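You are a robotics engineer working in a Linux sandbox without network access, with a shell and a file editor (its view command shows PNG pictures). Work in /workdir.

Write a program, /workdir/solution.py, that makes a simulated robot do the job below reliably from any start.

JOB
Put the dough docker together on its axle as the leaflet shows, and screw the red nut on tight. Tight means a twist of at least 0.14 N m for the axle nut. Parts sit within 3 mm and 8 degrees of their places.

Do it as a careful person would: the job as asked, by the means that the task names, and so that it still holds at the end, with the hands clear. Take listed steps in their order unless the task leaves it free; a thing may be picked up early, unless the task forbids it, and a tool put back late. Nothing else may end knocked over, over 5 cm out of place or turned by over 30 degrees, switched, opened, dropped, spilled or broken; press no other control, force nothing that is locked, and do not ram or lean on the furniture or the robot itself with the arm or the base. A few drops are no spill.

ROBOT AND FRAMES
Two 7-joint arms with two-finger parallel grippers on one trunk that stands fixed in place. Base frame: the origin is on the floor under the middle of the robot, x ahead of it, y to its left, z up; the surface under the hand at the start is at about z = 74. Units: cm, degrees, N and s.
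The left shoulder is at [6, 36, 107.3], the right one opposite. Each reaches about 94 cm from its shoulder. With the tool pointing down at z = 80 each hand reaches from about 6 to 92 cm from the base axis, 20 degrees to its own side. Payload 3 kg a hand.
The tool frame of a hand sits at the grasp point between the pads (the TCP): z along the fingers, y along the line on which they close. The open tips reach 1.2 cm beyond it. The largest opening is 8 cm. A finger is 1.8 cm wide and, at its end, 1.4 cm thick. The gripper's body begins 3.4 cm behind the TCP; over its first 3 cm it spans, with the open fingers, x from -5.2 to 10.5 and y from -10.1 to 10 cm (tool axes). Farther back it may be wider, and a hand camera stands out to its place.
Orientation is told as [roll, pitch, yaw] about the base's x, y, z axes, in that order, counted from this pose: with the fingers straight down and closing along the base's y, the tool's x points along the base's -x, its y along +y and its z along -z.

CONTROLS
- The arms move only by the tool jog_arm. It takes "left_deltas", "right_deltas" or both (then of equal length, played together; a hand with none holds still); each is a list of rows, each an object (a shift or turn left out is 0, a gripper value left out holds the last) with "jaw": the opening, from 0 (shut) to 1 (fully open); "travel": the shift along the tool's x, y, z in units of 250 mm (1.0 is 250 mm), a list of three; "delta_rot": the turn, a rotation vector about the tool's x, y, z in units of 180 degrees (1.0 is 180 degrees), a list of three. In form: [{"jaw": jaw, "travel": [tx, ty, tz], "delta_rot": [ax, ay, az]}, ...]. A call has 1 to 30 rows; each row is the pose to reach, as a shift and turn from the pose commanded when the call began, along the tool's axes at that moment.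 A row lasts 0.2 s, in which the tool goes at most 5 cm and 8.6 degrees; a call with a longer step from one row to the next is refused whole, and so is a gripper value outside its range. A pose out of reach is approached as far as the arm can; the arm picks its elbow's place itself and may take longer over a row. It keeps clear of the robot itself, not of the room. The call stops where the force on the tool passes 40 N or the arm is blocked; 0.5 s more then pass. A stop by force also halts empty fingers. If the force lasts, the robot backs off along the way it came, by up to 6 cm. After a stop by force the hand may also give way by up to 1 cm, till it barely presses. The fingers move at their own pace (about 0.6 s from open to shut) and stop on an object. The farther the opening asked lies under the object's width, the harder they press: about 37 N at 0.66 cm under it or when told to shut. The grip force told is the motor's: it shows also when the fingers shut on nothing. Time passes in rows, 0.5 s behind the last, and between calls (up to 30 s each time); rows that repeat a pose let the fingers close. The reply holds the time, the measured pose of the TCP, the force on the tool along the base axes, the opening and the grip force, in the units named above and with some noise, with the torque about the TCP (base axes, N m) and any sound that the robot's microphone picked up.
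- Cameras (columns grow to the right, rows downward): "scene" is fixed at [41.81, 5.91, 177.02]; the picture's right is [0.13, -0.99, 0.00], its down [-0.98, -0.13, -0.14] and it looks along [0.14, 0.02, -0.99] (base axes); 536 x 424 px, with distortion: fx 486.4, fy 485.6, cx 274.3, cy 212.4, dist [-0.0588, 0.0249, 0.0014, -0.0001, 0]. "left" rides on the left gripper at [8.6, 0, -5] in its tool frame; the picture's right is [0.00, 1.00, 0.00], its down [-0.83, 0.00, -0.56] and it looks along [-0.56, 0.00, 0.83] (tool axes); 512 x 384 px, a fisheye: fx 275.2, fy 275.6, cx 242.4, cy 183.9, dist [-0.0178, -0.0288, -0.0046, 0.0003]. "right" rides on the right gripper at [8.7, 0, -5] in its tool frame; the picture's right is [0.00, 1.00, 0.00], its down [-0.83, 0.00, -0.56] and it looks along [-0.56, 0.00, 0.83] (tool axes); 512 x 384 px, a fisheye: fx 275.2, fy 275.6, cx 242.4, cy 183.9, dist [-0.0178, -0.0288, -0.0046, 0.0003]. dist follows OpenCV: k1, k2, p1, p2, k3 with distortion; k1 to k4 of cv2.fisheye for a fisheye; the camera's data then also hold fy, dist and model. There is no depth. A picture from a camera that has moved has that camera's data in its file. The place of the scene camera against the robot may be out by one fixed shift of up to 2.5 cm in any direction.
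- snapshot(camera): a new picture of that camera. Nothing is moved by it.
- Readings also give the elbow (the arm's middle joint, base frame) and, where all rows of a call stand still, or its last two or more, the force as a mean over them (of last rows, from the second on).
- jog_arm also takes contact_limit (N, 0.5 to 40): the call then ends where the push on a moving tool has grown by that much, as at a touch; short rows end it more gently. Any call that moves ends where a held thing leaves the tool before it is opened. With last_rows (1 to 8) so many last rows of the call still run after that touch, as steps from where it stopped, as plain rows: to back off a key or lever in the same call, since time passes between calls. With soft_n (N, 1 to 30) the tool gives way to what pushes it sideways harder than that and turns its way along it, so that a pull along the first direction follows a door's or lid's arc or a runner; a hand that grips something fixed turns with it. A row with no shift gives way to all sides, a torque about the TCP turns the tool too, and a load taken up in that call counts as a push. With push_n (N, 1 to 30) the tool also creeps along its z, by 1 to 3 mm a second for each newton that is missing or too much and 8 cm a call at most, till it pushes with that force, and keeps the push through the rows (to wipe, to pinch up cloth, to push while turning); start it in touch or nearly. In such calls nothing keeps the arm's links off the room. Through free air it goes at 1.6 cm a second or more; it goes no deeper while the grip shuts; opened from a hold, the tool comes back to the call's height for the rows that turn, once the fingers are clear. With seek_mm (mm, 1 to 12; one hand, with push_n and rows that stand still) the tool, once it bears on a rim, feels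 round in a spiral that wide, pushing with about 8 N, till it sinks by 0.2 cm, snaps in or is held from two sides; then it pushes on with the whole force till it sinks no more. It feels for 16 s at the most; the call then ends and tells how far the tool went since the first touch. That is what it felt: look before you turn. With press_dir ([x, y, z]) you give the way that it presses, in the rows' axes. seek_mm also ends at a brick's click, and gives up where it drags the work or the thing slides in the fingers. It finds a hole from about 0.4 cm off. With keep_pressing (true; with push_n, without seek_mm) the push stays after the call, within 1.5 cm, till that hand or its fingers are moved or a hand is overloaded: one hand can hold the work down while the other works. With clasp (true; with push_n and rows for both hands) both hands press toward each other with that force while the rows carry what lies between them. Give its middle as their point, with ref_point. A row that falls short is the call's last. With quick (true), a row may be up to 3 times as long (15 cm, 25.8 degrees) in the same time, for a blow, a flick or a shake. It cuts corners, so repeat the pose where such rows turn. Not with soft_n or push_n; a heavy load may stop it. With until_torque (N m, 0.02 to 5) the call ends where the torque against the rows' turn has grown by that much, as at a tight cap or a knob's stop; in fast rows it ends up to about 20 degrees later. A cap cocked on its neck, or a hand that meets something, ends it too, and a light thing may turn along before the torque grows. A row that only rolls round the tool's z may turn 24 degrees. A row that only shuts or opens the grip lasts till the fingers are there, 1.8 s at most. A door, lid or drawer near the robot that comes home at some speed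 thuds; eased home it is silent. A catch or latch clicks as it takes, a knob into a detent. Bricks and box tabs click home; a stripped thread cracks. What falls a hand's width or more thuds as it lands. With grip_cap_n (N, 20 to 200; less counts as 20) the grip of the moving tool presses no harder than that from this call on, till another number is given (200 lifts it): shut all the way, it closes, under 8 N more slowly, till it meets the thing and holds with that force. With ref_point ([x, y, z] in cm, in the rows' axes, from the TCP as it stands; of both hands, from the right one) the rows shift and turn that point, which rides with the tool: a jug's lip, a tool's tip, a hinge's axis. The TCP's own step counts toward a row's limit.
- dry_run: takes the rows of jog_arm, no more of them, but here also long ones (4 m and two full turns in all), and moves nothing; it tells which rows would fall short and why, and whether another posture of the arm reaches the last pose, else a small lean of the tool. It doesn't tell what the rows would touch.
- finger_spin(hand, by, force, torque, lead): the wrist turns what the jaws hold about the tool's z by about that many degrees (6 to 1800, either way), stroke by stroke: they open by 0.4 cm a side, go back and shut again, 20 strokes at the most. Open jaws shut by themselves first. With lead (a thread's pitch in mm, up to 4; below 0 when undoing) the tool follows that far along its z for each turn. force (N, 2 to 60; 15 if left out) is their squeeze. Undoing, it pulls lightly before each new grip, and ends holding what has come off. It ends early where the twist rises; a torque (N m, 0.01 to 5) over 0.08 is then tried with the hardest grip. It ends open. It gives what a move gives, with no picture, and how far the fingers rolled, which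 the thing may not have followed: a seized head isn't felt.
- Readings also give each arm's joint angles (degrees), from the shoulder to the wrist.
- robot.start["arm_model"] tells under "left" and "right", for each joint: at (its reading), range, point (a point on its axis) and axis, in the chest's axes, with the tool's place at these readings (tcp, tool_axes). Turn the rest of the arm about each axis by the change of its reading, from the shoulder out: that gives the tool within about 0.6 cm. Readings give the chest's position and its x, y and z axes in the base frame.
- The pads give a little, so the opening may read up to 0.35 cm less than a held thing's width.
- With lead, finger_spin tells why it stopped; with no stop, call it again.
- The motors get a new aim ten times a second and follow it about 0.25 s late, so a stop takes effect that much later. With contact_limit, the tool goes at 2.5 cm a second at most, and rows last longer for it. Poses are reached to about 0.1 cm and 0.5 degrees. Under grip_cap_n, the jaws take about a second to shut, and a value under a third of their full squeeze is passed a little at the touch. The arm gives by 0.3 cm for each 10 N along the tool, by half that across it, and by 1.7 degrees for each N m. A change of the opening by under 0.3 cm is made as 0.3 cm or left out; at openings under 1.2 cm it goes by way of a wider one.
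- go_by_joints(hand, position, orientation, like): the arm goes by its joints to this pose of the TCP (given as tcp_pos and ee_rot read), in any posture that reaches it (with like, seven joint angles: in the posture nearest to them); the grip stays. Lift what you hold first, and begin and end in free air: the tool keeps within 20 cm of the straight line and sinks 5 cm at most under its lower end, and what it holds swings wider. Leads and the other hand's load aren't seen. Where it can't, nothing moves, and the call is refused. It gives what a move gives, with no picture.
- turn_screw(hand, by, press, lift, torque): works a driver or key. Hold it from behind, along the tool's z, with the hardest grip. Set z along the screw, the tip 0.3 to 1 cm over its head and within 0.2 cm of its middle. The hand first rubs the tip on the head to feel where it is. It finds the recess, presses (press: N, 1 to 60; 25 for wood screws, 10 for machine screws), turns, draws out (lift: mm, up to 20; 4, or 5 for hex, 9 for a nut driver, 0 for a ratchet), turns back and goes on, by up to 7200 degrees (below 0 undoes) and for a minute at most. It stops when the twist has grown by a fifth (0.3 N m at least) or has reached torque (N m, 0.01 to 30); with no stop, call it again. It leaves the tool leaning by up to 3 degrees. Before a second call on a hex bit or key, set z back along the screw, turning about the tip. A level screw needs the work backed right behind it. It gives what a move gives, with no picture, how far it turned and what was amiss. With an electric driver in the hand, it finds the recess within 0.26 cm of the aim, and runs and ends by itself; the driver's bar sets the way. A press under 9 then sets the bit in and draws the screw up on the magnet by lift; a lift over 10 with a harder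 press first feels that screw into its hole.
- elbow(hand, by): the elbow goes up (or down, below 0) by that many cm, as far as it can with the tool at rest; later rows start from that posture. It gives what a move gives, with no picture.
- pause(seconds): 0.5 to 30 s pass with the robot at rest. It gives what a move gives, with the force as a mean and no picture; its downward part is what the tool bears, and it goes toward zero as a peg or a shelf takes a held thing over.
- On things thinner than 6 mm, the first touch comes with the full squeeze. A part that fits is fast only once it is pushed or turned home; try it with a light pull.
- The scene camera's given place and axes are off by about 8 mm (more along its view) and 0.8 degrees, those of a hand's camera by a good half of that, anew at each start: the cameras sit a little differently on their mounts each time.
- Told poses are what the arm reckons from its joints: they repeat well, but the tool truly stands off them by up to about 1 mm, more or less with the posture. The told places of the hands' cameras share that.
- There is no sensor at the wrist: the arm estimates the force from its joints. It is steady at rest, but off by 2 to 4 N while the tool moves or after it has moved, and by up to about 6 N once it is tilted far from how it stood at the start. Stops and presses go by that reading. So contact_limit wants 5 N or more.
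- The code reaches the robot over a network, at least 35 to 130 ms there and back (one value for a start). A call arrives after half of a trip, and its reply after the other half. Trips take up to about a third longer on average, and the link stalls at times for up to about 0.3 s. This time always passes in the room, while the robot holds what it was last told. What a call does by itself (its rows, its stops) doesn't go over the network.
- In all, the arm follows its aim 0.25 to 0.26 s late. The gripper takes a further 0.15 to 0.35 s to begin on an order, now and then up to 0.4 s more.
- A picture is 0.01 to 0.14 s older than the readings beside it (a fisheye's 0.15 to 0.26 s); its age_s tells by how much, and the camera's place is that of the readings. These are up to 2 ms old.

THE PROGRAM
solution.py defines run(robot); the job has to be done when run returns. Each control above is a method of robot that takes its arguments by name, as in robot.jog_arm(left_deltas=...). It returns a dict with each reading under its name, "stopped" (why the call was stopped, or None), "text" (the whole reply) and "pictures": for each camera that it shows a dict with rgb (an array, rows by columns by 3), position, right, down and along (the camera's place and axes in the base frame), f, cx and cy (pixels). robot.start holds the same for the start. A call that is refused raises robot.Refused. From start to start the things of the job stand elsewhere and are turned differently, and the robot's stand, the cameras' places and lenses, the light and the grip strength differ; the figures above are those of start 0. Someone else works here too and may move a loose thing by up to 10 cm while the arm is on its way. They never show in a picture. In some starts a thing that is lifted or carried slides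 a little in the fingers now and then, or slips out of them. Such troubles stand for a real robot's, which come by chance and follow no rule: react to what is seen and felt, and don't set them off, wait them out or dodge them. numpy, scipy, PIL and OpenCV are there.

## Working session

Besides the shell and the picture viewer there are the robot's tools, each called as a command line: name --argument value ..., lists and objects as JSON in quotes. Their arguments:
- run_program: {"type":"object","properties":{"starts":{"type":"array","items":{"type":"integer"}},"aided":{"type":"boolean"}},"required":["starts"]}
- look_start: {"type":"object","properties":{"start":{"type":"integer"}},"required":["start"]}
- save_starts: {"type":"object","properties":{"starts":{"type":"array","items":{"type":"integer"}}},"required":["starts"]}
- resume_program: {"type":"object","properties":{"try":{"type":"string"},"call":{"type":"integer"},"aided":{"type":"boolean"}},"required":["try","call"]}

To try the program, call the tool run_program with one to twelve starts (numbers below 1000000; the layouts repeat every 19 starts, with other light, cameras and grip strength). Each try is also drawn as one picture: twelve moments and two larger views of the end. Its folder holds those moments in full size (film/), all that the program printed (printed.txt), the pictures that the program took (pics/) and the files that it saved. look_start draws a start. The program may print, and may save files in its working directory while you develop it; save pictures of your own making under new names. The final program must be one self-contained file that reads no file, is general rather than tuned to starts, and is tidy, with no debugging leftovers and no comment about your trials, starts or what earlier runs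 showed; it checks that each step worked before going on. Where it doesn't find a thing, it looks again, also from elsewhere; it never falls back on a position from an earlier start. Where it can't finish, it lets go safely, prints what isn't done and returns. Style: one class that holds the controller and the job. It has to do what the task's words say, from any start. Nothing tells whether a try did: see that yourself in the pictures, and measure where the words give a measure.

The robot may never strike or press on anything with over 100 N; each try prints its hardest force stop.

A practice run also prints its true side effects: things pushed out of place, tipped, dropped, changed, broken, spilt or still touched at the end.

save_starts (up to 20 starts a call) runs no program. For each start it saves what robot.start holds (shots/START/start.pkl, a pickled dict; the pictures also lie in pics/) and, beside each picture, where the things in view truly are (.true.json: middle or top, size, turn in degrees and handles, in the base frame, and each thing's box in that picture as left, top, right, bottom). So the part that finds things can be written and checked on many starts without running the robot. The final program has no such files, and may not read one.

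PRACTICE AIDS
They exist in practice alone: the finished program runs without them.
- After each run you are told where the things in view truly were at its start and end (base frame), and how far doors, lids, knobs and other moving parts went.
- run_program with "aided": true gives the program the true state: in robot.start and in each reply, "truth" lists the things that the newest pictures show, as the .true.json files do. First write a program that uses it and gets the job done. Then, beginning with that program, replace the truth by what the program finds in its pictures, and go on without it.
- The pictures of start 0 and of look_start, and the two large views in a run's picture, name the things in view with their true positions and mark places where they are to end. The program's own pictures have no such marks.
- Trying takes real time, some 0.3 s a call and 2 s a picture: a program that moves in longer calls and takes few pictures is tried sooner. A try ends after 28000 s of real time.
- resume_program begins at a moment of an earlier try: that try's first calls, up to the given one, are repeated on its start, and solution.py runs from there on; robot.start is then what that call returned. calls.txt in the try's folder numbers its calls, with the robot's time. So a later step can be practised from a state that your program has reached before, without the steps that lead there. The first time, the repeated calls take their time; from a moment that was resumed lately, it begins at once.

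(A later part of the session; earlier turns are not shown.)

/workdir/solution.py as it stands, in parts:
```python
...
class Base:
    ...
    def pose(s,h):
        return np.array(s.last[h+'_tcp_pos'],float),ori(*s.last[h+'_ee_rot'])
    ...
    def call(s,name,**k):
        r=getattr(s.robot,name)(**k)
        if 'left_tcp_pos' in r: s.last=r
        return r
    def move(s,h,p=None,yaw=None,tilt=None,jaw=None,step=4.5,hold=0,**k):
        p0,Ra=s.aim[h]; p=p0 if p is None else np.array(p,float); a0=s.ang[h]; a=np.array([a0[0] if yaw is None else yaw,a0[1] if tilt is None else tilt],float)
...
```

run_program --starts '[0]'

```text
start 0: the program ran to its end; ended at 399 s after 206 calls; force stops 1, the hardest at 40 N; side effects: none; picture: runs/011_start0/film.png
truly, at the start (base frame, cm): end disc middle [69.5, 10.7, 74.4], turned -173.0 degrees; pin wheel middle [51.6, -20.1, 74.6], turned -120.0 degrees; wheel spacer middle [56.2, 12.1, 74.5], turned 8.0 degrees; pin wheel middle [49.7, 29.7, 74.6], turned -41.0 degrees; wheel spacer middle [57.5, 8.5, 74.5], turned 13.0 degrees; pin wheel middle [49.8, 11.3, 74.6], turned 67.0 degrees; wheel spacer middle [54.3, -7.0, 74.5], turned -157.0 degrees; pin wheel middle [61.1, 17.9, 74.6], turned 85.0 degrees; wheel spacer middle [74.3, -6.7, 74.5], turned -58.0 degrees; pin wheel middle [73.1, 2.0, 74.6], turned 48.0 degrees; end disc middle [72.9, 30.1, 74.4], turned -106.0 degrees; axle nut middle [53.2, -11.3, 74.9], turned -172.0 degrees; docker frame middle [63.3, -6.4, 82.8], turned -90.0 degrees; stone spring middle [55.3, -36.5, 74.8], turned -90.0 degrees; crank washer middle [62.3, -36.5, 74.2], turned -90.0 degrees; crank nut middle [70.3, -36.0, 74.9], turned -90.0 degrees
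truly, at the end (base frame, cm): end disc middle [69.5, 10.7, 74.4], turned -173.0 degrees; pin wheel middle [51.6, -20.1, 74.6], turned -120.0 degrees; wheel spacer middle [56.2, 12.1, 74.5], turned 8.0 degrees; pin wheel middle [49.7, 29.7, 74.6], turned -41.0 degrees; wheel spacer middle [57.5, 8.5, 74.5], turned 13.0 degrees; pin wheel middle [49.8, 11.3, 74.6], turned 67.0 degrees; wheel spacer middle [54.3, -7.0, 74.5], turned -157.0 degrees; pin wheel middle [61.1, 17.9, 74.6], turned 85.0 degrees; wheel spacer middle [74.3, -6.7, 74.5], turned -58.0 degrees; pin wheel middle [76.8, -1.4, 74.6], turned 52.0 degrees; end disc middle [72.9, 30.1, 74.4], turned -106.0 degrees; axle nut middle [53.2, -11.3, 74.9], turned -172.0 degrees; docker frame middle [63.3, -6.4, 82.8], turned -90.0 degrees; stone spring middle [55.3, -36.5, 74.8], turned -90.0 degrees; bed stone middle [55.3, -43.5, 74.8], turned -90.0 degrees; cork pad middle [55.3, -51.5, 74.4], turned -90.0 degrees
.7, 1.4] [ 0.05 -0.02]
yaw -90 x -3.2 y -4 behind 11.64 hit [-0.7, 0.6, 0.4] [-0.07  0.02]
yaw -90 x -3.8 y -4 behind 11.66 hit [-1.1, 1.1, 1.5] [ 0.04 -0.04]
yaw -90 x -4.6 y -4 behind 12.17 free [-0.2, 0.9, 2.0] [-0.01  0.03]
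yaw -90 x -2.4 y 8 behind 8.20 hit [-1.3, 0.4, 0.9] [0.01 0.05]
yaw -90 x -3.0 y 8 behind 9.45 hit [-1.8, 2.5, 0.3] [-0.03  0.01]
yaw -90 x -3.6 y 8 behind 12.28 free [-1.3, 1.3, 2.0] [ 0.03 -0.04]
yaw -90 x -2.4 y -8 behind 12.22 free [-1.0, 1.5, 0.7] [-0.01 -0.03]
yaw -90 x -3.0 y -8 behind 12.28 free [-0.6, 0.6, 1.4] [ 0.   -0.04]
yaw -90 x -3.6 y -8 behind 12.27 free [-1.0, 0.7, 2.7] [ 0.02 -0.  ]
yaw 80 x 3 y 0 behind 8.66 free [-0.8, 0.1, 2.3] [-0.02 -0.  ]
yaw 80 x 4.5 y 0 behind 8.19 hit [0.4, 0.4, 1.8] [-0.02 -0.  ]
yaw 80 x 6 y 0 behind 7.62 hit [-1.2, 1.3, 1.0] [ 0.06 -0.08]
yaw 80 x 7.5 y 0 behind 6.20 hit [0.2, 0.5, 1.4] [-0.03 -0.01]
yaw 80 x 9 y 0 behind 5.19 hit [-1.0, -0.3, 2.7] [-0.01  0.01]
yaw 80 x 10.3 y 0 behind 5.87 hit [-2.0, 0.0, 0.2] [0.   0.08]
yaw 80 x 11.2 y 0 behind 8.08 hit [-2.0, 1.1, 0.6] [0.06 0.05]
yaw 80 x 12 y 0 behind 10.46 free [-0.4, 1.2, 2.1] [-0.05  0.  ]
yaw 80 x 13 y 0 behind 10.40 free [-1.5, 0.3, 1.8] [-0.1  -0.03]
yaw 80 x 8.6 y 2 behind 10.41 free [-1.4, -0.1, 1.4] [-0.08 -0.05]
yaw 80 x 8.6 y 3 behind 10.40 free [-1.6, 1.1, 1.4] [ 0.   -0.09]
yaw 80 x 8.6 y -2 behind 10.44 free [-0.8, -1.2, 1.3] [-0.05 -0.04]
yaw 80 x 8.6 y -3 behind 10.45 free [-0.9, -0.2, 2.6] [-0.09 -0.08]
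yaw 80 x 5 y 2 behind 8.61 free [-0.5, -0.1, 1.8] [-0.04 -0.05]
yaw 80 x 5 y 3 behind 8.68 free [-1.8, 1.4, 1.2] [-0.03 -0.02]
yaw 80 x 5 y 4 behind 8.67 free [-1.5, 1.1, 2.1] [-0.05 -0.07]
yaw 80 x 5 y -2 behind 8.63 free [-0.6, 0.7, 1.8] [-0.03 -0.1 ]
yaw 80 x 5 y -3 behind 8.63 free [-1.0, 0.9, 1.4] [-0.05 -0.07]
yaw 80 x 5 y -4 behind 8.63 free [-1.1, 1.1, 2.9] [-0.07 -0.1 ]
yaw 0 x 0 y -6 behind 3.46 hit [-1.6, 0.5, 1.6] [ 0.02 -0.11]
yaw 0 x 0 y -9 behind 3.50 hit [-1.8, 1.6, 2.6] [0.01 0.05]
yaw 0 x 0 y -10 behind 3.96 hit [-0.8, 0.8, 1.2] [-0.06 -0.03]
yaw 0 x 0 y -10.6 behind 9.90 hit [-1.8, 1.2, -0.1] [0.   0.08]
yaw 0 x 0 y -11.2 behind 12.23 free [-1.1, 0.1, 2.6] [ 0.01 -0.08]
yaw -180 x 0 y 6 behind 3.44 hit [-1.6, 0.2, 2.3] [ 0.01 -0.14]
yaw -180 x 0 y 9 behind 3.48 hit [-2.1, 0.3, 1.7] [0.08 0.05]
yaw -180 x 0 y 10 behind 4.07 hit [-2.8, 0.6, -0.1] [-0.08  0.04]
yaw -180 x 0 y 10.6 behind 12.14 free [-1.6, 1.3, 1.6] [-0.02  0.  ]
yaw -180 x 0 y 11.2 behind 12.21 free [-1.3, 0.4, 1.3] [-0.06  0.01]
```

```bash
cd /workdir && cat runs/011_start0/printed.txt
```

```text
yaw -90 x -2.6 y 0 behind 9.06 hit [-1.3, 0.8, 1.2] [0.03 0.01]
yaw -90 x -3.2 y 0 behind 4.56 hit [-0.8, 1.7, 1.2] [-0.01 -0.05]
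yaw -90 x -3.8 y 0 behind 4.54 hit [-1.9, 1.5, 0.6] [0.05 0.06]
yaw -90 x -4.4 y 0 behind 4.52 hit [-0.6, 1.8, 2.6] [ 0.   -0.07]
yaw -90 x -5 y 0 behind 4.53 hit [-0.9, 1.3, 2.2] [-0.11  0.05]
yaw -90 x -5.6 y 0 behind 5.64 hit [-0.7, 1.3, 1.5] [ 0.05 -0.01]
yaw -90 x -6.2 y 0 behind 12.14 free [-1.2, 0.6, 1.2] [-0.01 -0.01]
yaw -90 x -2.6 y 4 behind 8.66 hit [-0.4, 1.6, 2.0] [0.05 0.02]
yaw -90 x -3.2 y 4 behind 10.25 hit [-1.4, 0.6, 0.9] [0.01 0.  ]
yaw -90 x -3.8 y 4 behind 11.63 hit [-1.1, 0.8, -0.1] [-0.04  0.02]
yaw -90 x -4.6 y 4 behind 12.23 free [-0.9, -0.5, 2.2] [-0.03  0.  ]
yaw -90 x -2.6 y -4 behind 10.79 hit [-1.3, 0.7, 1.4] [ 0.05 -0.02]
yaw -90 x -3.2 y -4 behind 11.64 hit [-0.7, 0.6, 0.4] [-0.07  0.02]
yaw -90 x -3.8 y -4 behind 11.66 hit [-1.1, 1.1, 1.5] [ 0.04 -0.04]
yaw -90 x -4.6 y -4 behind 12.17 free [-0.2, 0.9, 2.0] [-0.01  0.03]
yaw -90 x -2.4 y 8 behind 8.20 hit [-1.3, 0.4, 0.9] [0.01 0.05]
yaw -90 x -3.0 y 8 behind 9.45 hit [-1.8, 2.5, 0.3] [-0.03  0.01]
yaw -90 x -3.6 y 8 behind 12.28 free [-1.3, 1.3, 2.0] [ 0.03 -0.04]
yaw -90 x -2.4 y -8 behind 12.22 free [-1.0, 1.5, 0.7] [-0.01 -0.03]
yaw -90 x -3.0 y -8 behind 12.28 free [-0.6, 0.6, 1.4] [ 0.   -0.04]
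yaw -90 x -3.6 y -8 behind 12.27 free [-1.0, 0.7, 2.7] [ 0.02 -0.  ]
yaw 80 x 3 y 0 behind 8.66 free [-0.8, 0.1, 2.3] [-0.02 -0.  ]
yaw 80 x 4.5 y 0 behind 8.19 hit [0.4, 0.4, 1.8] [-0.02 -0.  ]
yaw 80 x 6 y 0 behind 7.62 hit [-1.2, 1.3, 1.0] [ 0.06 -0.08]
yaw 80 x 7.5 y 0 behind 6.20 hit [0.2, 0.5, 1.4] [-0.03 -0.01]
yaw 80 x 9 y 0 behind 5.19 hit [-1.0, -0.3, 2.7] [-0.01  0.01]
yaw 80 x 10.3 y 0 behind 5.87 hit [-2.0, 0.0, 0.2] [0.   0.08]
yaw 80 x 11.2 y 0 behind 8.08 hit [-2.0, 1.1, 0.6] [0.06 0.05]
yaw 80 x 12 y 0 behind 10.46 free [-0.4, 1.2, 2.1] [-0.05  0.  ]
yaw 80 x 13 y 0 behind 10.40 free [-1.5, 0.3, 1.8] [-0.1  -0.03]
yaw 80 x 8.6 y 2 behind 10.41 free [-1.4, -0.1, 1.4] [-0.08 -0.05]
yaw 80 x 8.6 y 3 behind 10.40 free [-1.6, 1.1, 1.4] [ 0.   -0.09]
yaw 80 x 8.6 y -2 behind 10.44 free [-0.8, -1.2, 1.3] [-0.05 -0.04]
yaw 80 x 8.6 y -3 behind 10.45 free [-0.9, -0.2, 2.6] [-0.09 -0.08]
yaw 80 x 5 y 2 behind 8.61 free [-0.5, -0.1, 1.8] [-0.04 -0.05]
yaw 80 x 5 y 3 behind 8.68 free [-1.8, 1.4, 1.2] [-0.03 -0.02]
yaw 80 x 5 y 4 behind 8.67 free [-1.5, 1.1, 2.1] [-0.05 -0.07]
yaw 80 x 5 y -2 behind 8.63 free [-0.6, 0.7, 1.8] [-0.03 -0.1 ]
yaw 80 x 5 y -3 behind 8.63 free [-1.0, 0.9, 1.4] [-0.05 -0.07]
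yaw 80 x 5 y -4 behind 8.63 free [-1.1, 1.1, 2.9] [-0.07 -0.1 ]
yaw 0 x 0 y -6 behind 3.46 hit [-1.6, 0.5, 1.6] [ 0.02 -0.11]
yaw 0 x 0 y -9 behind 3.50 hit [-1.8, 1.6, 2.6] [0.01 0.05]
yaw 0 x 0 y -10 behind 3.96 hit [-0.8, 0.8, 1.2] [-0.06 -0.03]
yaw 0 x 0 y -10.6 behind 9.90 hit [-1.8, 1.2, -0.1] [0.   0.08]
yaw 0 x 0 y -11.2 behind 12.23 free [-1.1, 0.1, 2.6] [ 0.01 -0.08]
yaw -180 x 0 y 6 behind 3.44 hit [-1.6, 0.2, 2.3] [ 0.01 -0.14]
yaw -180 x 0 y 9 behind 3.48 hit [-2.1, 0.3, 1.7] [0.08 0.05]
yaw -180 x 0 y 10 behind 4.07 hit [-2.8, 0.6, -0.1] [-0.08  0.04]
yaw -180 x 0 y 10.6 behind 12.14 free [-1.6, 1.3, 1.6] [-0.02  0.  ]
yaw -180 x 0 y 11.2 behind 12.21 free [-1.3, 0.4, 1.3] [-0.06  0.01]
```

```bash
cd /workdir && grep -v "jog_arm$" runs/011_start0/calls.txt | head; head -12 runs/011_start0/calls.txt; ls runs/011_start0/film
```

```text
1 1.6 s jog_arm
2 4.6 s jog_arm
3 6.4 s jog_arm
4 7.8 s jog_arm
5 11.7 s jog_arm
6 12.9 s jog_arm
7 14.1 s jog_arm
8 15.6 s jog_arm
9 17.6 s jog_arm
10 18.6 s jog_arm
11 19.9 s jog_arm
12 21.3 s jog_arm
00_0s.png
01_18s.png
02_41s.png
03_66s.png
04_101s.png
05_127s.png
06_162s.png
07_192s.png
08_237s.png
09_281s.png
10_347s.png
11_399s.png
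```

View /workdir/runs/011_start0/film.png

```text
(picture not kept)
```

```bash
cd /workdir && python3 - <<'EOF'
s=open('solution.py').read()
s=s.replace("        if 'left_tcp_pos' in r: s.last=r\n","        if 'left_tcp_pos' in r:\n            s.last=r; print('   ',r['time'],r['left_tcp_pos'],r['left_ee_rot'],'elbow',r['left_elbow'],r['left_joint angles'],r['left_force'],(r['stopped'] or '')[:100])\n")
open('solution.py','w').write(s)
EOF
```

```text
(no output)
```

run_program --starts '[0]'

```text
start 0: the program ran to its end; ended at 399 s after 206 calls; force stops 0; side effects: none; picture: runs/012_start0/film.png
truly, at the start (base frame, cm): end disc middle [69.5, 10.7, 74.4], turned -173.0 degrees; pin wheel middle [51.6, -20.1, 74.6], turned -120.0 degrees; wheel spacer middle [56.2, 12.1, 74.5], turned 8.0 degrees; pin wheel middle [49.7, 29.7, 74.6], turned -41.0 degrees; wheel spacer middle [57.5, 8.5, 74.5], turned 13.0 degrees; pin wheel middle [49.8, 11.3, 74.6], turned 67.0 degrees; wheel spacer middle [54.3, -7.0, 74.5], turned -157.0 degrees; pin wheel middle [61.1, 17.9, 74.6], turned 85.0 degrees; wheel spacer middle [74.3, -6.7, 74.5], turned -58.0 degrees; pin wheel middle [73.1, 2.0, 74.6], turned 48.0 degrees; end disc middle [72.9, 30.1, 74.4], turned -106.0 degrees; axle nut middle [53.2, -11.3, 74.9], turned -172.0 degrees; docker frame middle [63.3, -6.4, 82.8], turned -90.0 degrees; stone spring middle [55.3, -36.5, 74.8], turned -90.0 degrees; crank washer middle [62.3, -36.5, 74.2], turned -90.0 degrees; crank nut middle [70.3, -36.0, 74.9], turned -90.0 degrees
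truly, at the end (base frame, cm): end disc middle [69.5, 10.7, 74.4], turned -173.0 degrees; pin wheel middle [51.6, -20.1, 74.6], turned -120.0 degrees; wheel spacer middle [56.2, 12.1, 74.5], turned 8.0 degrees; pin wheel middle [49.7, 29.7, 74.6], turned -41.0 degrees; wheel spacer middle [57.5, 8.5, 74.5], turned 13.0 degrees; pin wheel middle [49.8, 11.3, 74.6], turned 67.0 degrees; wheel spacer middle [54.3, -7.0, 74.5], turned -157.0 degrees; pin wheel middle [61.1, 17.9, 74.6], turned 85.0 degrees; wheel spacer middle [74.3, -6.7, 74.5], turned -58.0 degrees; pin wheel middle [73.1, 2.0, 74.6], turned 48.0 degrees; end disc middle [72.9, 30.1, 74.4], turned -106.0 degrees; axle nut middle [53.2, -11.3, 74.9], turned -172.0 degrees; docker frame middle [63.3, -6.4, 82.8], turned -90.0 degrees; stone spring middle [55.3, -36.5, 74.8], turned -90.0 degrees; bed stone middle [55.3, -43.5, 74.8], turned -90.0 degrees; cork pad middle [55.3, -51.5, 74.4], turned -90.0 degrees
, -144.4] [-1.6, 0.0, 2.3] stopped in row 3 (left hand): the force on the tool changed by as much as was asked; the commanded p
yaw -180 x 0 y 9 behind 3.50 hit [-1.6, 0.0, 2.3] [0. 0.]
    370.7 [63.26, 10.0, 92.01] [-0.5, 0.0, 179.9] elbow [26.61, 32.0, 132.3] [1.5, 26.2, 24.9, 108.5, -14.9, 48.6, -145.9] [-0.7, 0.3, 0.0] 
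    371.9 [63.21, 10.94, 92.0] [-0.5, -0.1, 179.9] elbow [26.38, 32.32, 132.58] [0.7, 25.6, 24.9, 109.5, -14.7, 48.2, -146.8] [-1.4, 0.1, 1.4] 
    373.4 [63.29, 11.02, 87.54] [-0.5, -0.1, 179.9] elbow [28.31, 32.1, 130.8] [1.6, 30.1, 23.3, 109.9, -17.4, 43.6, -145.2] [-1.5, 1.0, 0.8] 
    375.2 [63.28, 11.04, 85.42] [-0.4, -0.1, 179.9] elbow [29.21, 32.01, 129.91] [2.1, 32.4, 22.6, 109.9, -18.6, 41.5, -144.4] [-2.2, 1.1, 1.4] stopped in row 3 (left hand): the force on the tool changed by as much as was asked; the commanded p
yaw -180 x 0 y 10 behind 3.98 hit [-2.2, 1.1, 1.4] [-0.02  0.04]
    376.2 [63.22, 10.98, 91.93] [-0.1, 0.1, -179.7] elbow [26.41, 32.5, 132.6] [-0.2, 25.6, 25.6, 109.8, -14.8, 47.6, -146.5] [-1.5, 0.7, 0.1] 
    377.4 [63.25, 11.57, 91.97] [-0.1, 0.1, -179.7] elbow [26.3, 32.7, 132.69] [-0.7, 25.3, 25.6, 110.3, -14.6, 47.5, -147.1] [-1.3, -0.1, 0.7] 
    378.9 [63.26, 11.59, 87.47] [-0.1, 0.1, -179.7] elbow [28.19, 32.49, 131.01] [0.4, 29.8, 23.9, 110.8, -17.4, 42.8, -145.3] [-1.3, 0.4, 1.4] 
    383.6 [63.31, 11.58, 77.14] [-0.1, 0.1, -179.7] elbow [32.69, 31.51, 125.6] [3.9, 41.9, 19.2, 108.3, -23.6, 33.6, -141.4] [-1.1, 1.2, 2.2] 
yaw -180 x 0 y 10.6 behind 12.26 free [-1.1, 1.2, 2.2] [ 0.01 -0.02]
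    385.2 [63.19, 11.6, 92.0] [0.0, 0.1, -179.7] elbow [26.29, 33.01, 132.69] [-2.1, 25.5, 27.1, 110.4, -15.5, 47.6, -146.5] [-1.2, 0.9, 1.2] 
    386.4 [63.27, 12.16, 92.0] [-0.1, 0.1, -179.7] elbow [26.32, 33.21, 132.79] [-2.7, 25.2, 27.0, 110.8, -15.4, 47.4, -147.1] [-1.2, -1.0, 0.1] 
    387.8 [63.23, 12.16, 87.48] [-0.1, 0.1, -179.8] elbow [28.1, 32.71, 131.1] [0.0, 29.4, 23.7, 111.4, -17.1, 42.5, -146.0] [-1.5, -1.4, 1.3] 
    392.6 [63.3, 12.16, 77.22] [-0.1, 0.1, -179.7] elbow [32.61, 31.7, 125.81] [3.5, 41.5, 19.0, 108.9, -23.3, 33.3, -142.0] [-0.9, 1.0, 0.9] 
yaw -180 x 0 y 11.2 behind 12.18 free [-0.9, 1.0, 0.9] [ 0.   -0.04]
    394.0 [63.19, 12.24, 91.93] [0.0, 0.1, -179.7] elbow [26.22, 33.2, 132.79] [-2.5, 25.0, 26.8, 111.1, -15.2, 47.2, -147.2] [-1.7, 1.4, 0.9] 
    399.2 [59.93, 14.97, 99.97] [0.0, -0.2, 0.4] elbow [18.68, 31.71, 137.09] [14.7, 9.6, 6.9, 117.3, -1.5, 53.0, 22.8] [-2.7, -0.1, -0.5]
```

```bash
cd /workdir && grep -n "40 N\|blocked\|force" runs/012_start0/printed.txt | grep -v "contact" | cut -c1-260 | head; awk 'NR%12==1' runs/012_start0/printed.txt | cut -c1-200; tail -3 runs/012_start0/printed.txt
```

```text
5:    10.5 [63.32, 3.64, 83.62] [0.0, 0.0, -90.1] elbow [29.7, 26.1, 127.49] [19.1, 37.3, 11.3, 101.9, -10.3, 41.8, -54.3] [-2.4, 0.6, 1.1] stopped in row 5 (left hand): the force on the tool changed by as much as was asked; the commanded p
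10:    16.2 [63.29, 4.15, 84.84] [0.0, -0.1, -90.1] elbow [29.19, 26.61, 128.3] [18.0, 35.6, 12.0, 102.8, -10.2, 42.6, -54.7] [-1.2, 1.7, 1.8] stopped in row 4 (left hand): the force on the tool changed by as much as was asked; the commanded p
15:    22.1 [63.35, 4.88, 84.83] [0.0, -0.2, -89.7] elbow [29.18, 27.01, 128.5] [17.1, 35.2, 12.3, 103.6, -10.3, 42.2, -54.8] [-0.9, 1.3, 1.4] stopped in row 4 (left hand): the force on the tool changed by as much as was asked; the commanded p
20:    27.8 [63.26, 5.32, 84.87] [-0.1, 0.3, -90.2] elbow [29.1, 27.21, 128.6] [16.6, 34.9, 12.5, 104.1, -10.9, 42.4, -55.1] [-0.9, 0.9, 1.0] stopped in row 4 (left hand): the force on the tool changed by as much as was asked; the commanded p
25:    33.6 [63.32, 6.05, 84.84] [0.2, -0.2, -89.8] elbow [29.09, 27.6, 128.78] [15.6, 34.4, 12.9, 105.1, -10.8, 41.4, -55.3] [0.1, 0.7, 1.3] stopped in row 4 (left hand): the force on the tool changed by as much as was asked; the commanded p
30:    39.8 [63.26, 6.59, 83.73] [-0.3, 0.2, -90.2] elbow [29.5, 27.79, 128.41] [15.1, 35.4, 12.9, 105.3, -11.5, 40.9, -55.7] [-0.4, 0.9, 1.2] stopped in row 5 (left hand): the force on the tool changed by as much as was asked; the commanded p
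40:    58.0 [59.36, 3.54, 80.77] [0.3, -0.3, -89.7] elbow [29.39, 26.5, 128.09] [17.6, 36.2, 13.9, 110.0, -14.2, 35.1, -49.2] [0.2, 0.9, 1.7] stopped in row 9 (left hand): the force on the tool changed by as much as was asked; the commanded p
45:    66.4 [59.34, 4.35, 78.81] [0.0, 0.0, -90.1] elbow [30.11, 26.6, 127.2] [17.1, 38.2, 13.6, 110.1, -15.3, 33.4, -49.4] [-0.8, 2.2, 0.5] stopped in row 11 (left hand): the force on the tool changed by as much as was asked; the commanded 
50:    75.0 [59.26, 4.69, 78.3] [-0.2, 0.2, -90.1] elbow [30.4, 26.7, 127.0] [16.6, 38.7, 13.8, 110.2, -16.0, 33.3, -49.2] [-1.1, 1.2, 0.2] stopped in row 11 (left hand): the force on the tool changed by as much as was asked; the commanded 
60:    92.7 [67.28, 3.62, 78.63] [-0.1, 0.1, -90.1] elbow [33.4, 26.21, 122.1] [15.5, 48.8, 14.4, 90.4, -16.0, 42.9, -53.0] [-1.3, 0.7, 1.2] stopped in row 11 (left hand): the force on the tool changed by as much as was asked; the commanded 
    1.6 [54.98, 31.38, 108.16] [0.0, 0.1, 0.0] elbow [8.61, 35.4, 139.79] [1.5, -10.0, 3.7, 128.3, 0.7, 61.7, 4.8] [-1.2, 1.6, -0.3] 
    18.5 [63.32, 4.82, 92.02] [0.0, 0.0, -89.6] elbow [26.58, 27.91, 131.29] [16.5, 28.3, 13.4, 103.0, -8.3, 49.7, -55.9] [-0.6, -0.1, 0.1] 
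    33.6 [63.32, 6.05, 84.84] [0.2, -0.2, -89.8] elbow [29.09, 27.6, 128.78] [15.6, 34.4, 12.9, 105.1, -10.8, 41.4, -55.3] [0.1, 0.7, 1.3] stopped in row 4 (left hand): the force on the tool changed b
    50.7 [63.29, 7.19, 91.92] [0.2, -0.2, -89.7] elbow [26.3, 29.29, 132.0] [12.4, 26.7, 15.6, 106.1, -9.2, 48.2, -57.1] [-1.7, 0.6, -0.1] 
    70.2 [59.22, 4.65, 87.61] [-0.2, 0.3, -90.2] elbow [26.5, 28.29, 131.52] [14.4, 27.9, 16.9, 111.8, -11.9, 42.3, -51.8] [-0.9, 1.1, 0.6] 
yaw -90 x -2.6 y -4 behind 10.77 hit [-1.3, 0.7, 1.2] [-0.02  0.02]
    113.2 [67.31, 5.65, 91.99] [0.0, 0.0, -90.0] elbow [29.31, 28.8, 129.0] [11.0, 34.2, 18.1, 94.2, -12.5, 53.5, -56.4] [-1.2, 0.2, 0.0] 
    135.8 [55.22, 4.1, 78.75] [0.1, -0.3, -90.0] elbow [28.99, 27.2, 128.8] [15.4, 34.8, 16.6, 117.8, -18.7, 29.7, -44.5] [-0.5, 1.4, 1.3] stopped in row 11 (left hand): the force on the tool changed 
    155.3 [71.41, 3.19, 91.85] [-0.4, 0.5, -90.0] elbow [32.2, 27.21, 124.71] [13.3, 43.7, 18.4, 78.2, -14.7, 61.0, -55.9] [-1.1, -0.7, 0.6] 
    179.8 [63.86, 3.69, 91.89] [0.3, -0.3, 79.8] elbow [25.61, 24.51, 130.69] [31.3, 29.5, -2.3, 100.0, 1.2, 50.8, 108.3] [-1.2, 0.8, 1.8] 
    199.1 [64.21, 6.82, 81.75] [0.1, -0.2, 80.3] elbow [28.68, 23.49, 127.2] [30.1, 37.9, -3.7, 103.4, 3.4, 39.0, 104.8] [-1.3, 0.6, 1.1] stopped in row 7 (left hand): the force on the tool changed by
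    212.8 [64.89, 9.92, 91.98] [-0.1, 0.3, 79.9] elbow [25.1, 26.42, 132.01] [28.9, 26.3, -5.5, 105.4, 3.6, 48.2, 101.4] [-0.5, 1.3, 0.0] 
    229.0 [65.35, 12.77, 87.57] [0.0, -0.5, 80.4] elbow [26.59, 26.2, 130.7] [28.0, 29.7, -7.0, 107.5, 4.4, 43.2, 99.1] [-0.9, 0.6, 0.4] 
yaw 80 x 8.6 y 2 behind 10.36 free [-1.2, 0.3, 1.1] [0.02 0.02]
    267.6 [61.88, 9.86, 92.03] [0.0, -0.5, 80.4] elbow [23.21, 26.5, 133.41] [31.9, 22.3, -7.1, 111.8, 3.1, 46.2, 103.6] [0.9, -0.2, 1.3] 
    287.6 [67.17, 5.38, 80.77] [0.0, -0.5, 80.4] elbow [30.12, 22.0, 124.4] [32.1, 43.9, -6.2, 94.1, 5.6, 42.4, 103.9] [-2.0, 1.1, 1.5] 
    303.6 [62.22, 6.19, 91.95] [0.0, -0.5, 80.5] elbow [23.9, 25.09, 132.4] [33.9, 25.3, -6.4, 107.0, 3.0, 48.0, 106.6] [-1.2, 0.8, 0.9] 
    322.2 [63.37, 6.89, 91.97] [0.3, -0.1, 0.1] elbow [25.2, 26.58, 132.0] [25.2, 26.2, 1.9, 105.4, -1.6, 48.4, 28.1] [-1.4, 0.5, 0.9] 
    336.4 [63.23, 10.97, 85.36] [-0.1, 0.0, 0.1] elbow [27.2, 27.2, 130.49] [22.1, 30.0, 1.6, 110.7, -1.2, 39.3, 24.4] [-1.4, 1.8, 0.8] stopped in row 4 (left hand): the force on the tool changed by a
    354.4 [63.21, 12.12, 92.06] [0.0, -0.1, 0.1] elbow [24.3, 28.7, 133.3] [20.9, 22.5, 1.9, 111.3, -1.1, 46.1, 23.5] [-0.2, 0.1, 0.4] 
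    371.9 [63.21, 10.94, 92.0] [-0.5, -0.1, 179.9] elbow [26.38, 32.32, 132.58] [0.7, 25.6, 24.9, 109.5, -14.7, 48.2, -146.8] [-1.4, 0.1, 1.4] 
    392.6 [63.3, 12.16, 77.22] [-0.1, 0.1, -179.7] elbow [32.61, 31.7, 125.81] [3.5, 41.5, 19.0, 108.9, -23.3, 33.3, -142.0] [-0.9, 1.0, 0.9] 
yaw -180 x 0 y 11.2 behind 12.18 free [-0.9, 1.0, 0.9] [ 0.   -0.04]
    394.0 [63.19, 12.24, 91.93] [0.0, 0.1, -179.7] elbow [26.22, 33.2, 132.79] [-2.5, 25.0, 26.8, 111.1, -15.2, 47.2, -147.2] [-1.7, 1.4, 0.9] 
    399.2 [59.93, 14.97, 99.97] [0.0, -0.2, 0.4] elbow [18.68, 31.71, 137.09] [14.7, 9.6, 6.9, 117.3, -1.5, 53.0, 22.8] [-2.7, -0.1, -0.5] 
```

```bash
cd /workdir && cat > dev/ctl.py <<'EOF'
import numpy as np, cv2, pickle
from scipy.spatial.transform import Rotation
SIDE={'left':1,'right':-1}
def tool_axes(yaw,tilt,roll=0.):
    return Rotation.from_euler('xyz',[roll,tilt,yaw],degrees=True).as_matrix()*[-1,1,-1]
class Ctl:
    def __init__(self,robot):
        self.robot=robot; self.reading=robot.start; self.pose={}; self.axes={}
        for h in SIDE: self.sync(h)
    def sync(self,hand):
        x,y,z=self.reading[hand+'_tcp_pos']; roll,tilt,yaw=self.reading[hand+'_ee_rot']
        self.axes[hand]=tool_axes(yaw,tilt,roll)
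        near=SIDE[hand]*self.reading[hand+'_joint angles'][6]+np.degrees(np.arctan2(y-36*SIDE[hand],x-6))
        self.pose[hand]=np.array([x,y,z,yaw+360*round((near-yaw)/360),tilt])
    def move(self,hand,goal,jaw=None,step=4.5,**options):
        goal=np.array(goal,float); gap=goal-self.pose[hand]
        n=int(max(1,np.ceil(np.linalg.norm(gap[:3])/step),np.ceil(np.linalg.norm(gap[3:])/7.5)))
        path=np.linspace(self.pose[hand],goal,n+1)[1:]
        for i in range(0,n,30):
            rows=[]; A=self.axes[hand]
            for p in path[i:i+30]:
                row={'travel':(A.T@(p[:3]-self.pose[hand][:3])/25).tolist(),'delta_rot':(Rotation.from_matrix(A.T@tool_axes(*p[3:])).as_rotvec()/np.pi).tolist()}
                if jaw is not None: row['jaw']=jaw
                rows.append(row)
            self.reading=self.robot.jog_arm(**{hand+'_deltas':rows},**options)
            if self.reading['stopped']:
                print('STOP',self.reading['stopped']); self.sync(hand); return False
            self.pose[hand]=p; self.axes[hand]=tool_axes(*p[3:])
        return True
    def settle(self,hand):
        self.reading=self.robot.pause(seconds=0.5); old=self.pose[hand]; self.sync(hand)
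        print(hand,old.round(1),'err',(self.pose[hand]-old).round(2),self.reading[hand+'_joint angles'])
    def look(self,hand):
        self.settle(hand); return self.robot.snapshot(camera=hand)['pictures'][hand]
EOF
cat dev/ctl.py > solution.py && cat >> solution.py <<'EOF'
def run(robot):
    c=Ctl(robot); pics=[(h,'start',robot.start['pictures'][h]) for h in SIDE]; T={}
    def note(r):
        for t in r.get('truth') or []: T[(t['name'],round(t['centre'][0]),round(t['centre'][1]))]=t
    note(robot.start)
    def look(h,tag):
        c.settle(h); r=robot.snapshot(camera=h); note(r); pics.append((h,tag,r['pictures'][h]))
    for h in ('right','left'):
        s=SIDE[h]
        for x,y,yaw,tilt in [(52,22,0,18),(68,12,0,12),(74,24,0,-5),(68,26,-80,15)]:
            c.move(h,(x,s*y,102,s*yaw,tilt)); look(h,'survey')
        c.move(h,(42,s*34,104,0,0))
    f=[t for t in T.values() if t['name']=='docker frame'][0]; A=np.array(f['centre'][:2])+[0,7.4]+np.random.default_rng(int(f['centre'][0]*10+robot.start['left_tcp_pos'][0]*100)).uniform(-.3,.3,2)
    c.move('left',(*A,104,0,0))
    for yaw in (0,65,-90,-180):
        c.move('left',(*A,93.5,yaw,0)); look('left','axle')
    pickle.dump((pics,list(T.values())),open('log.pkl','wb'))
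EOF
```

```text
(no output)
```

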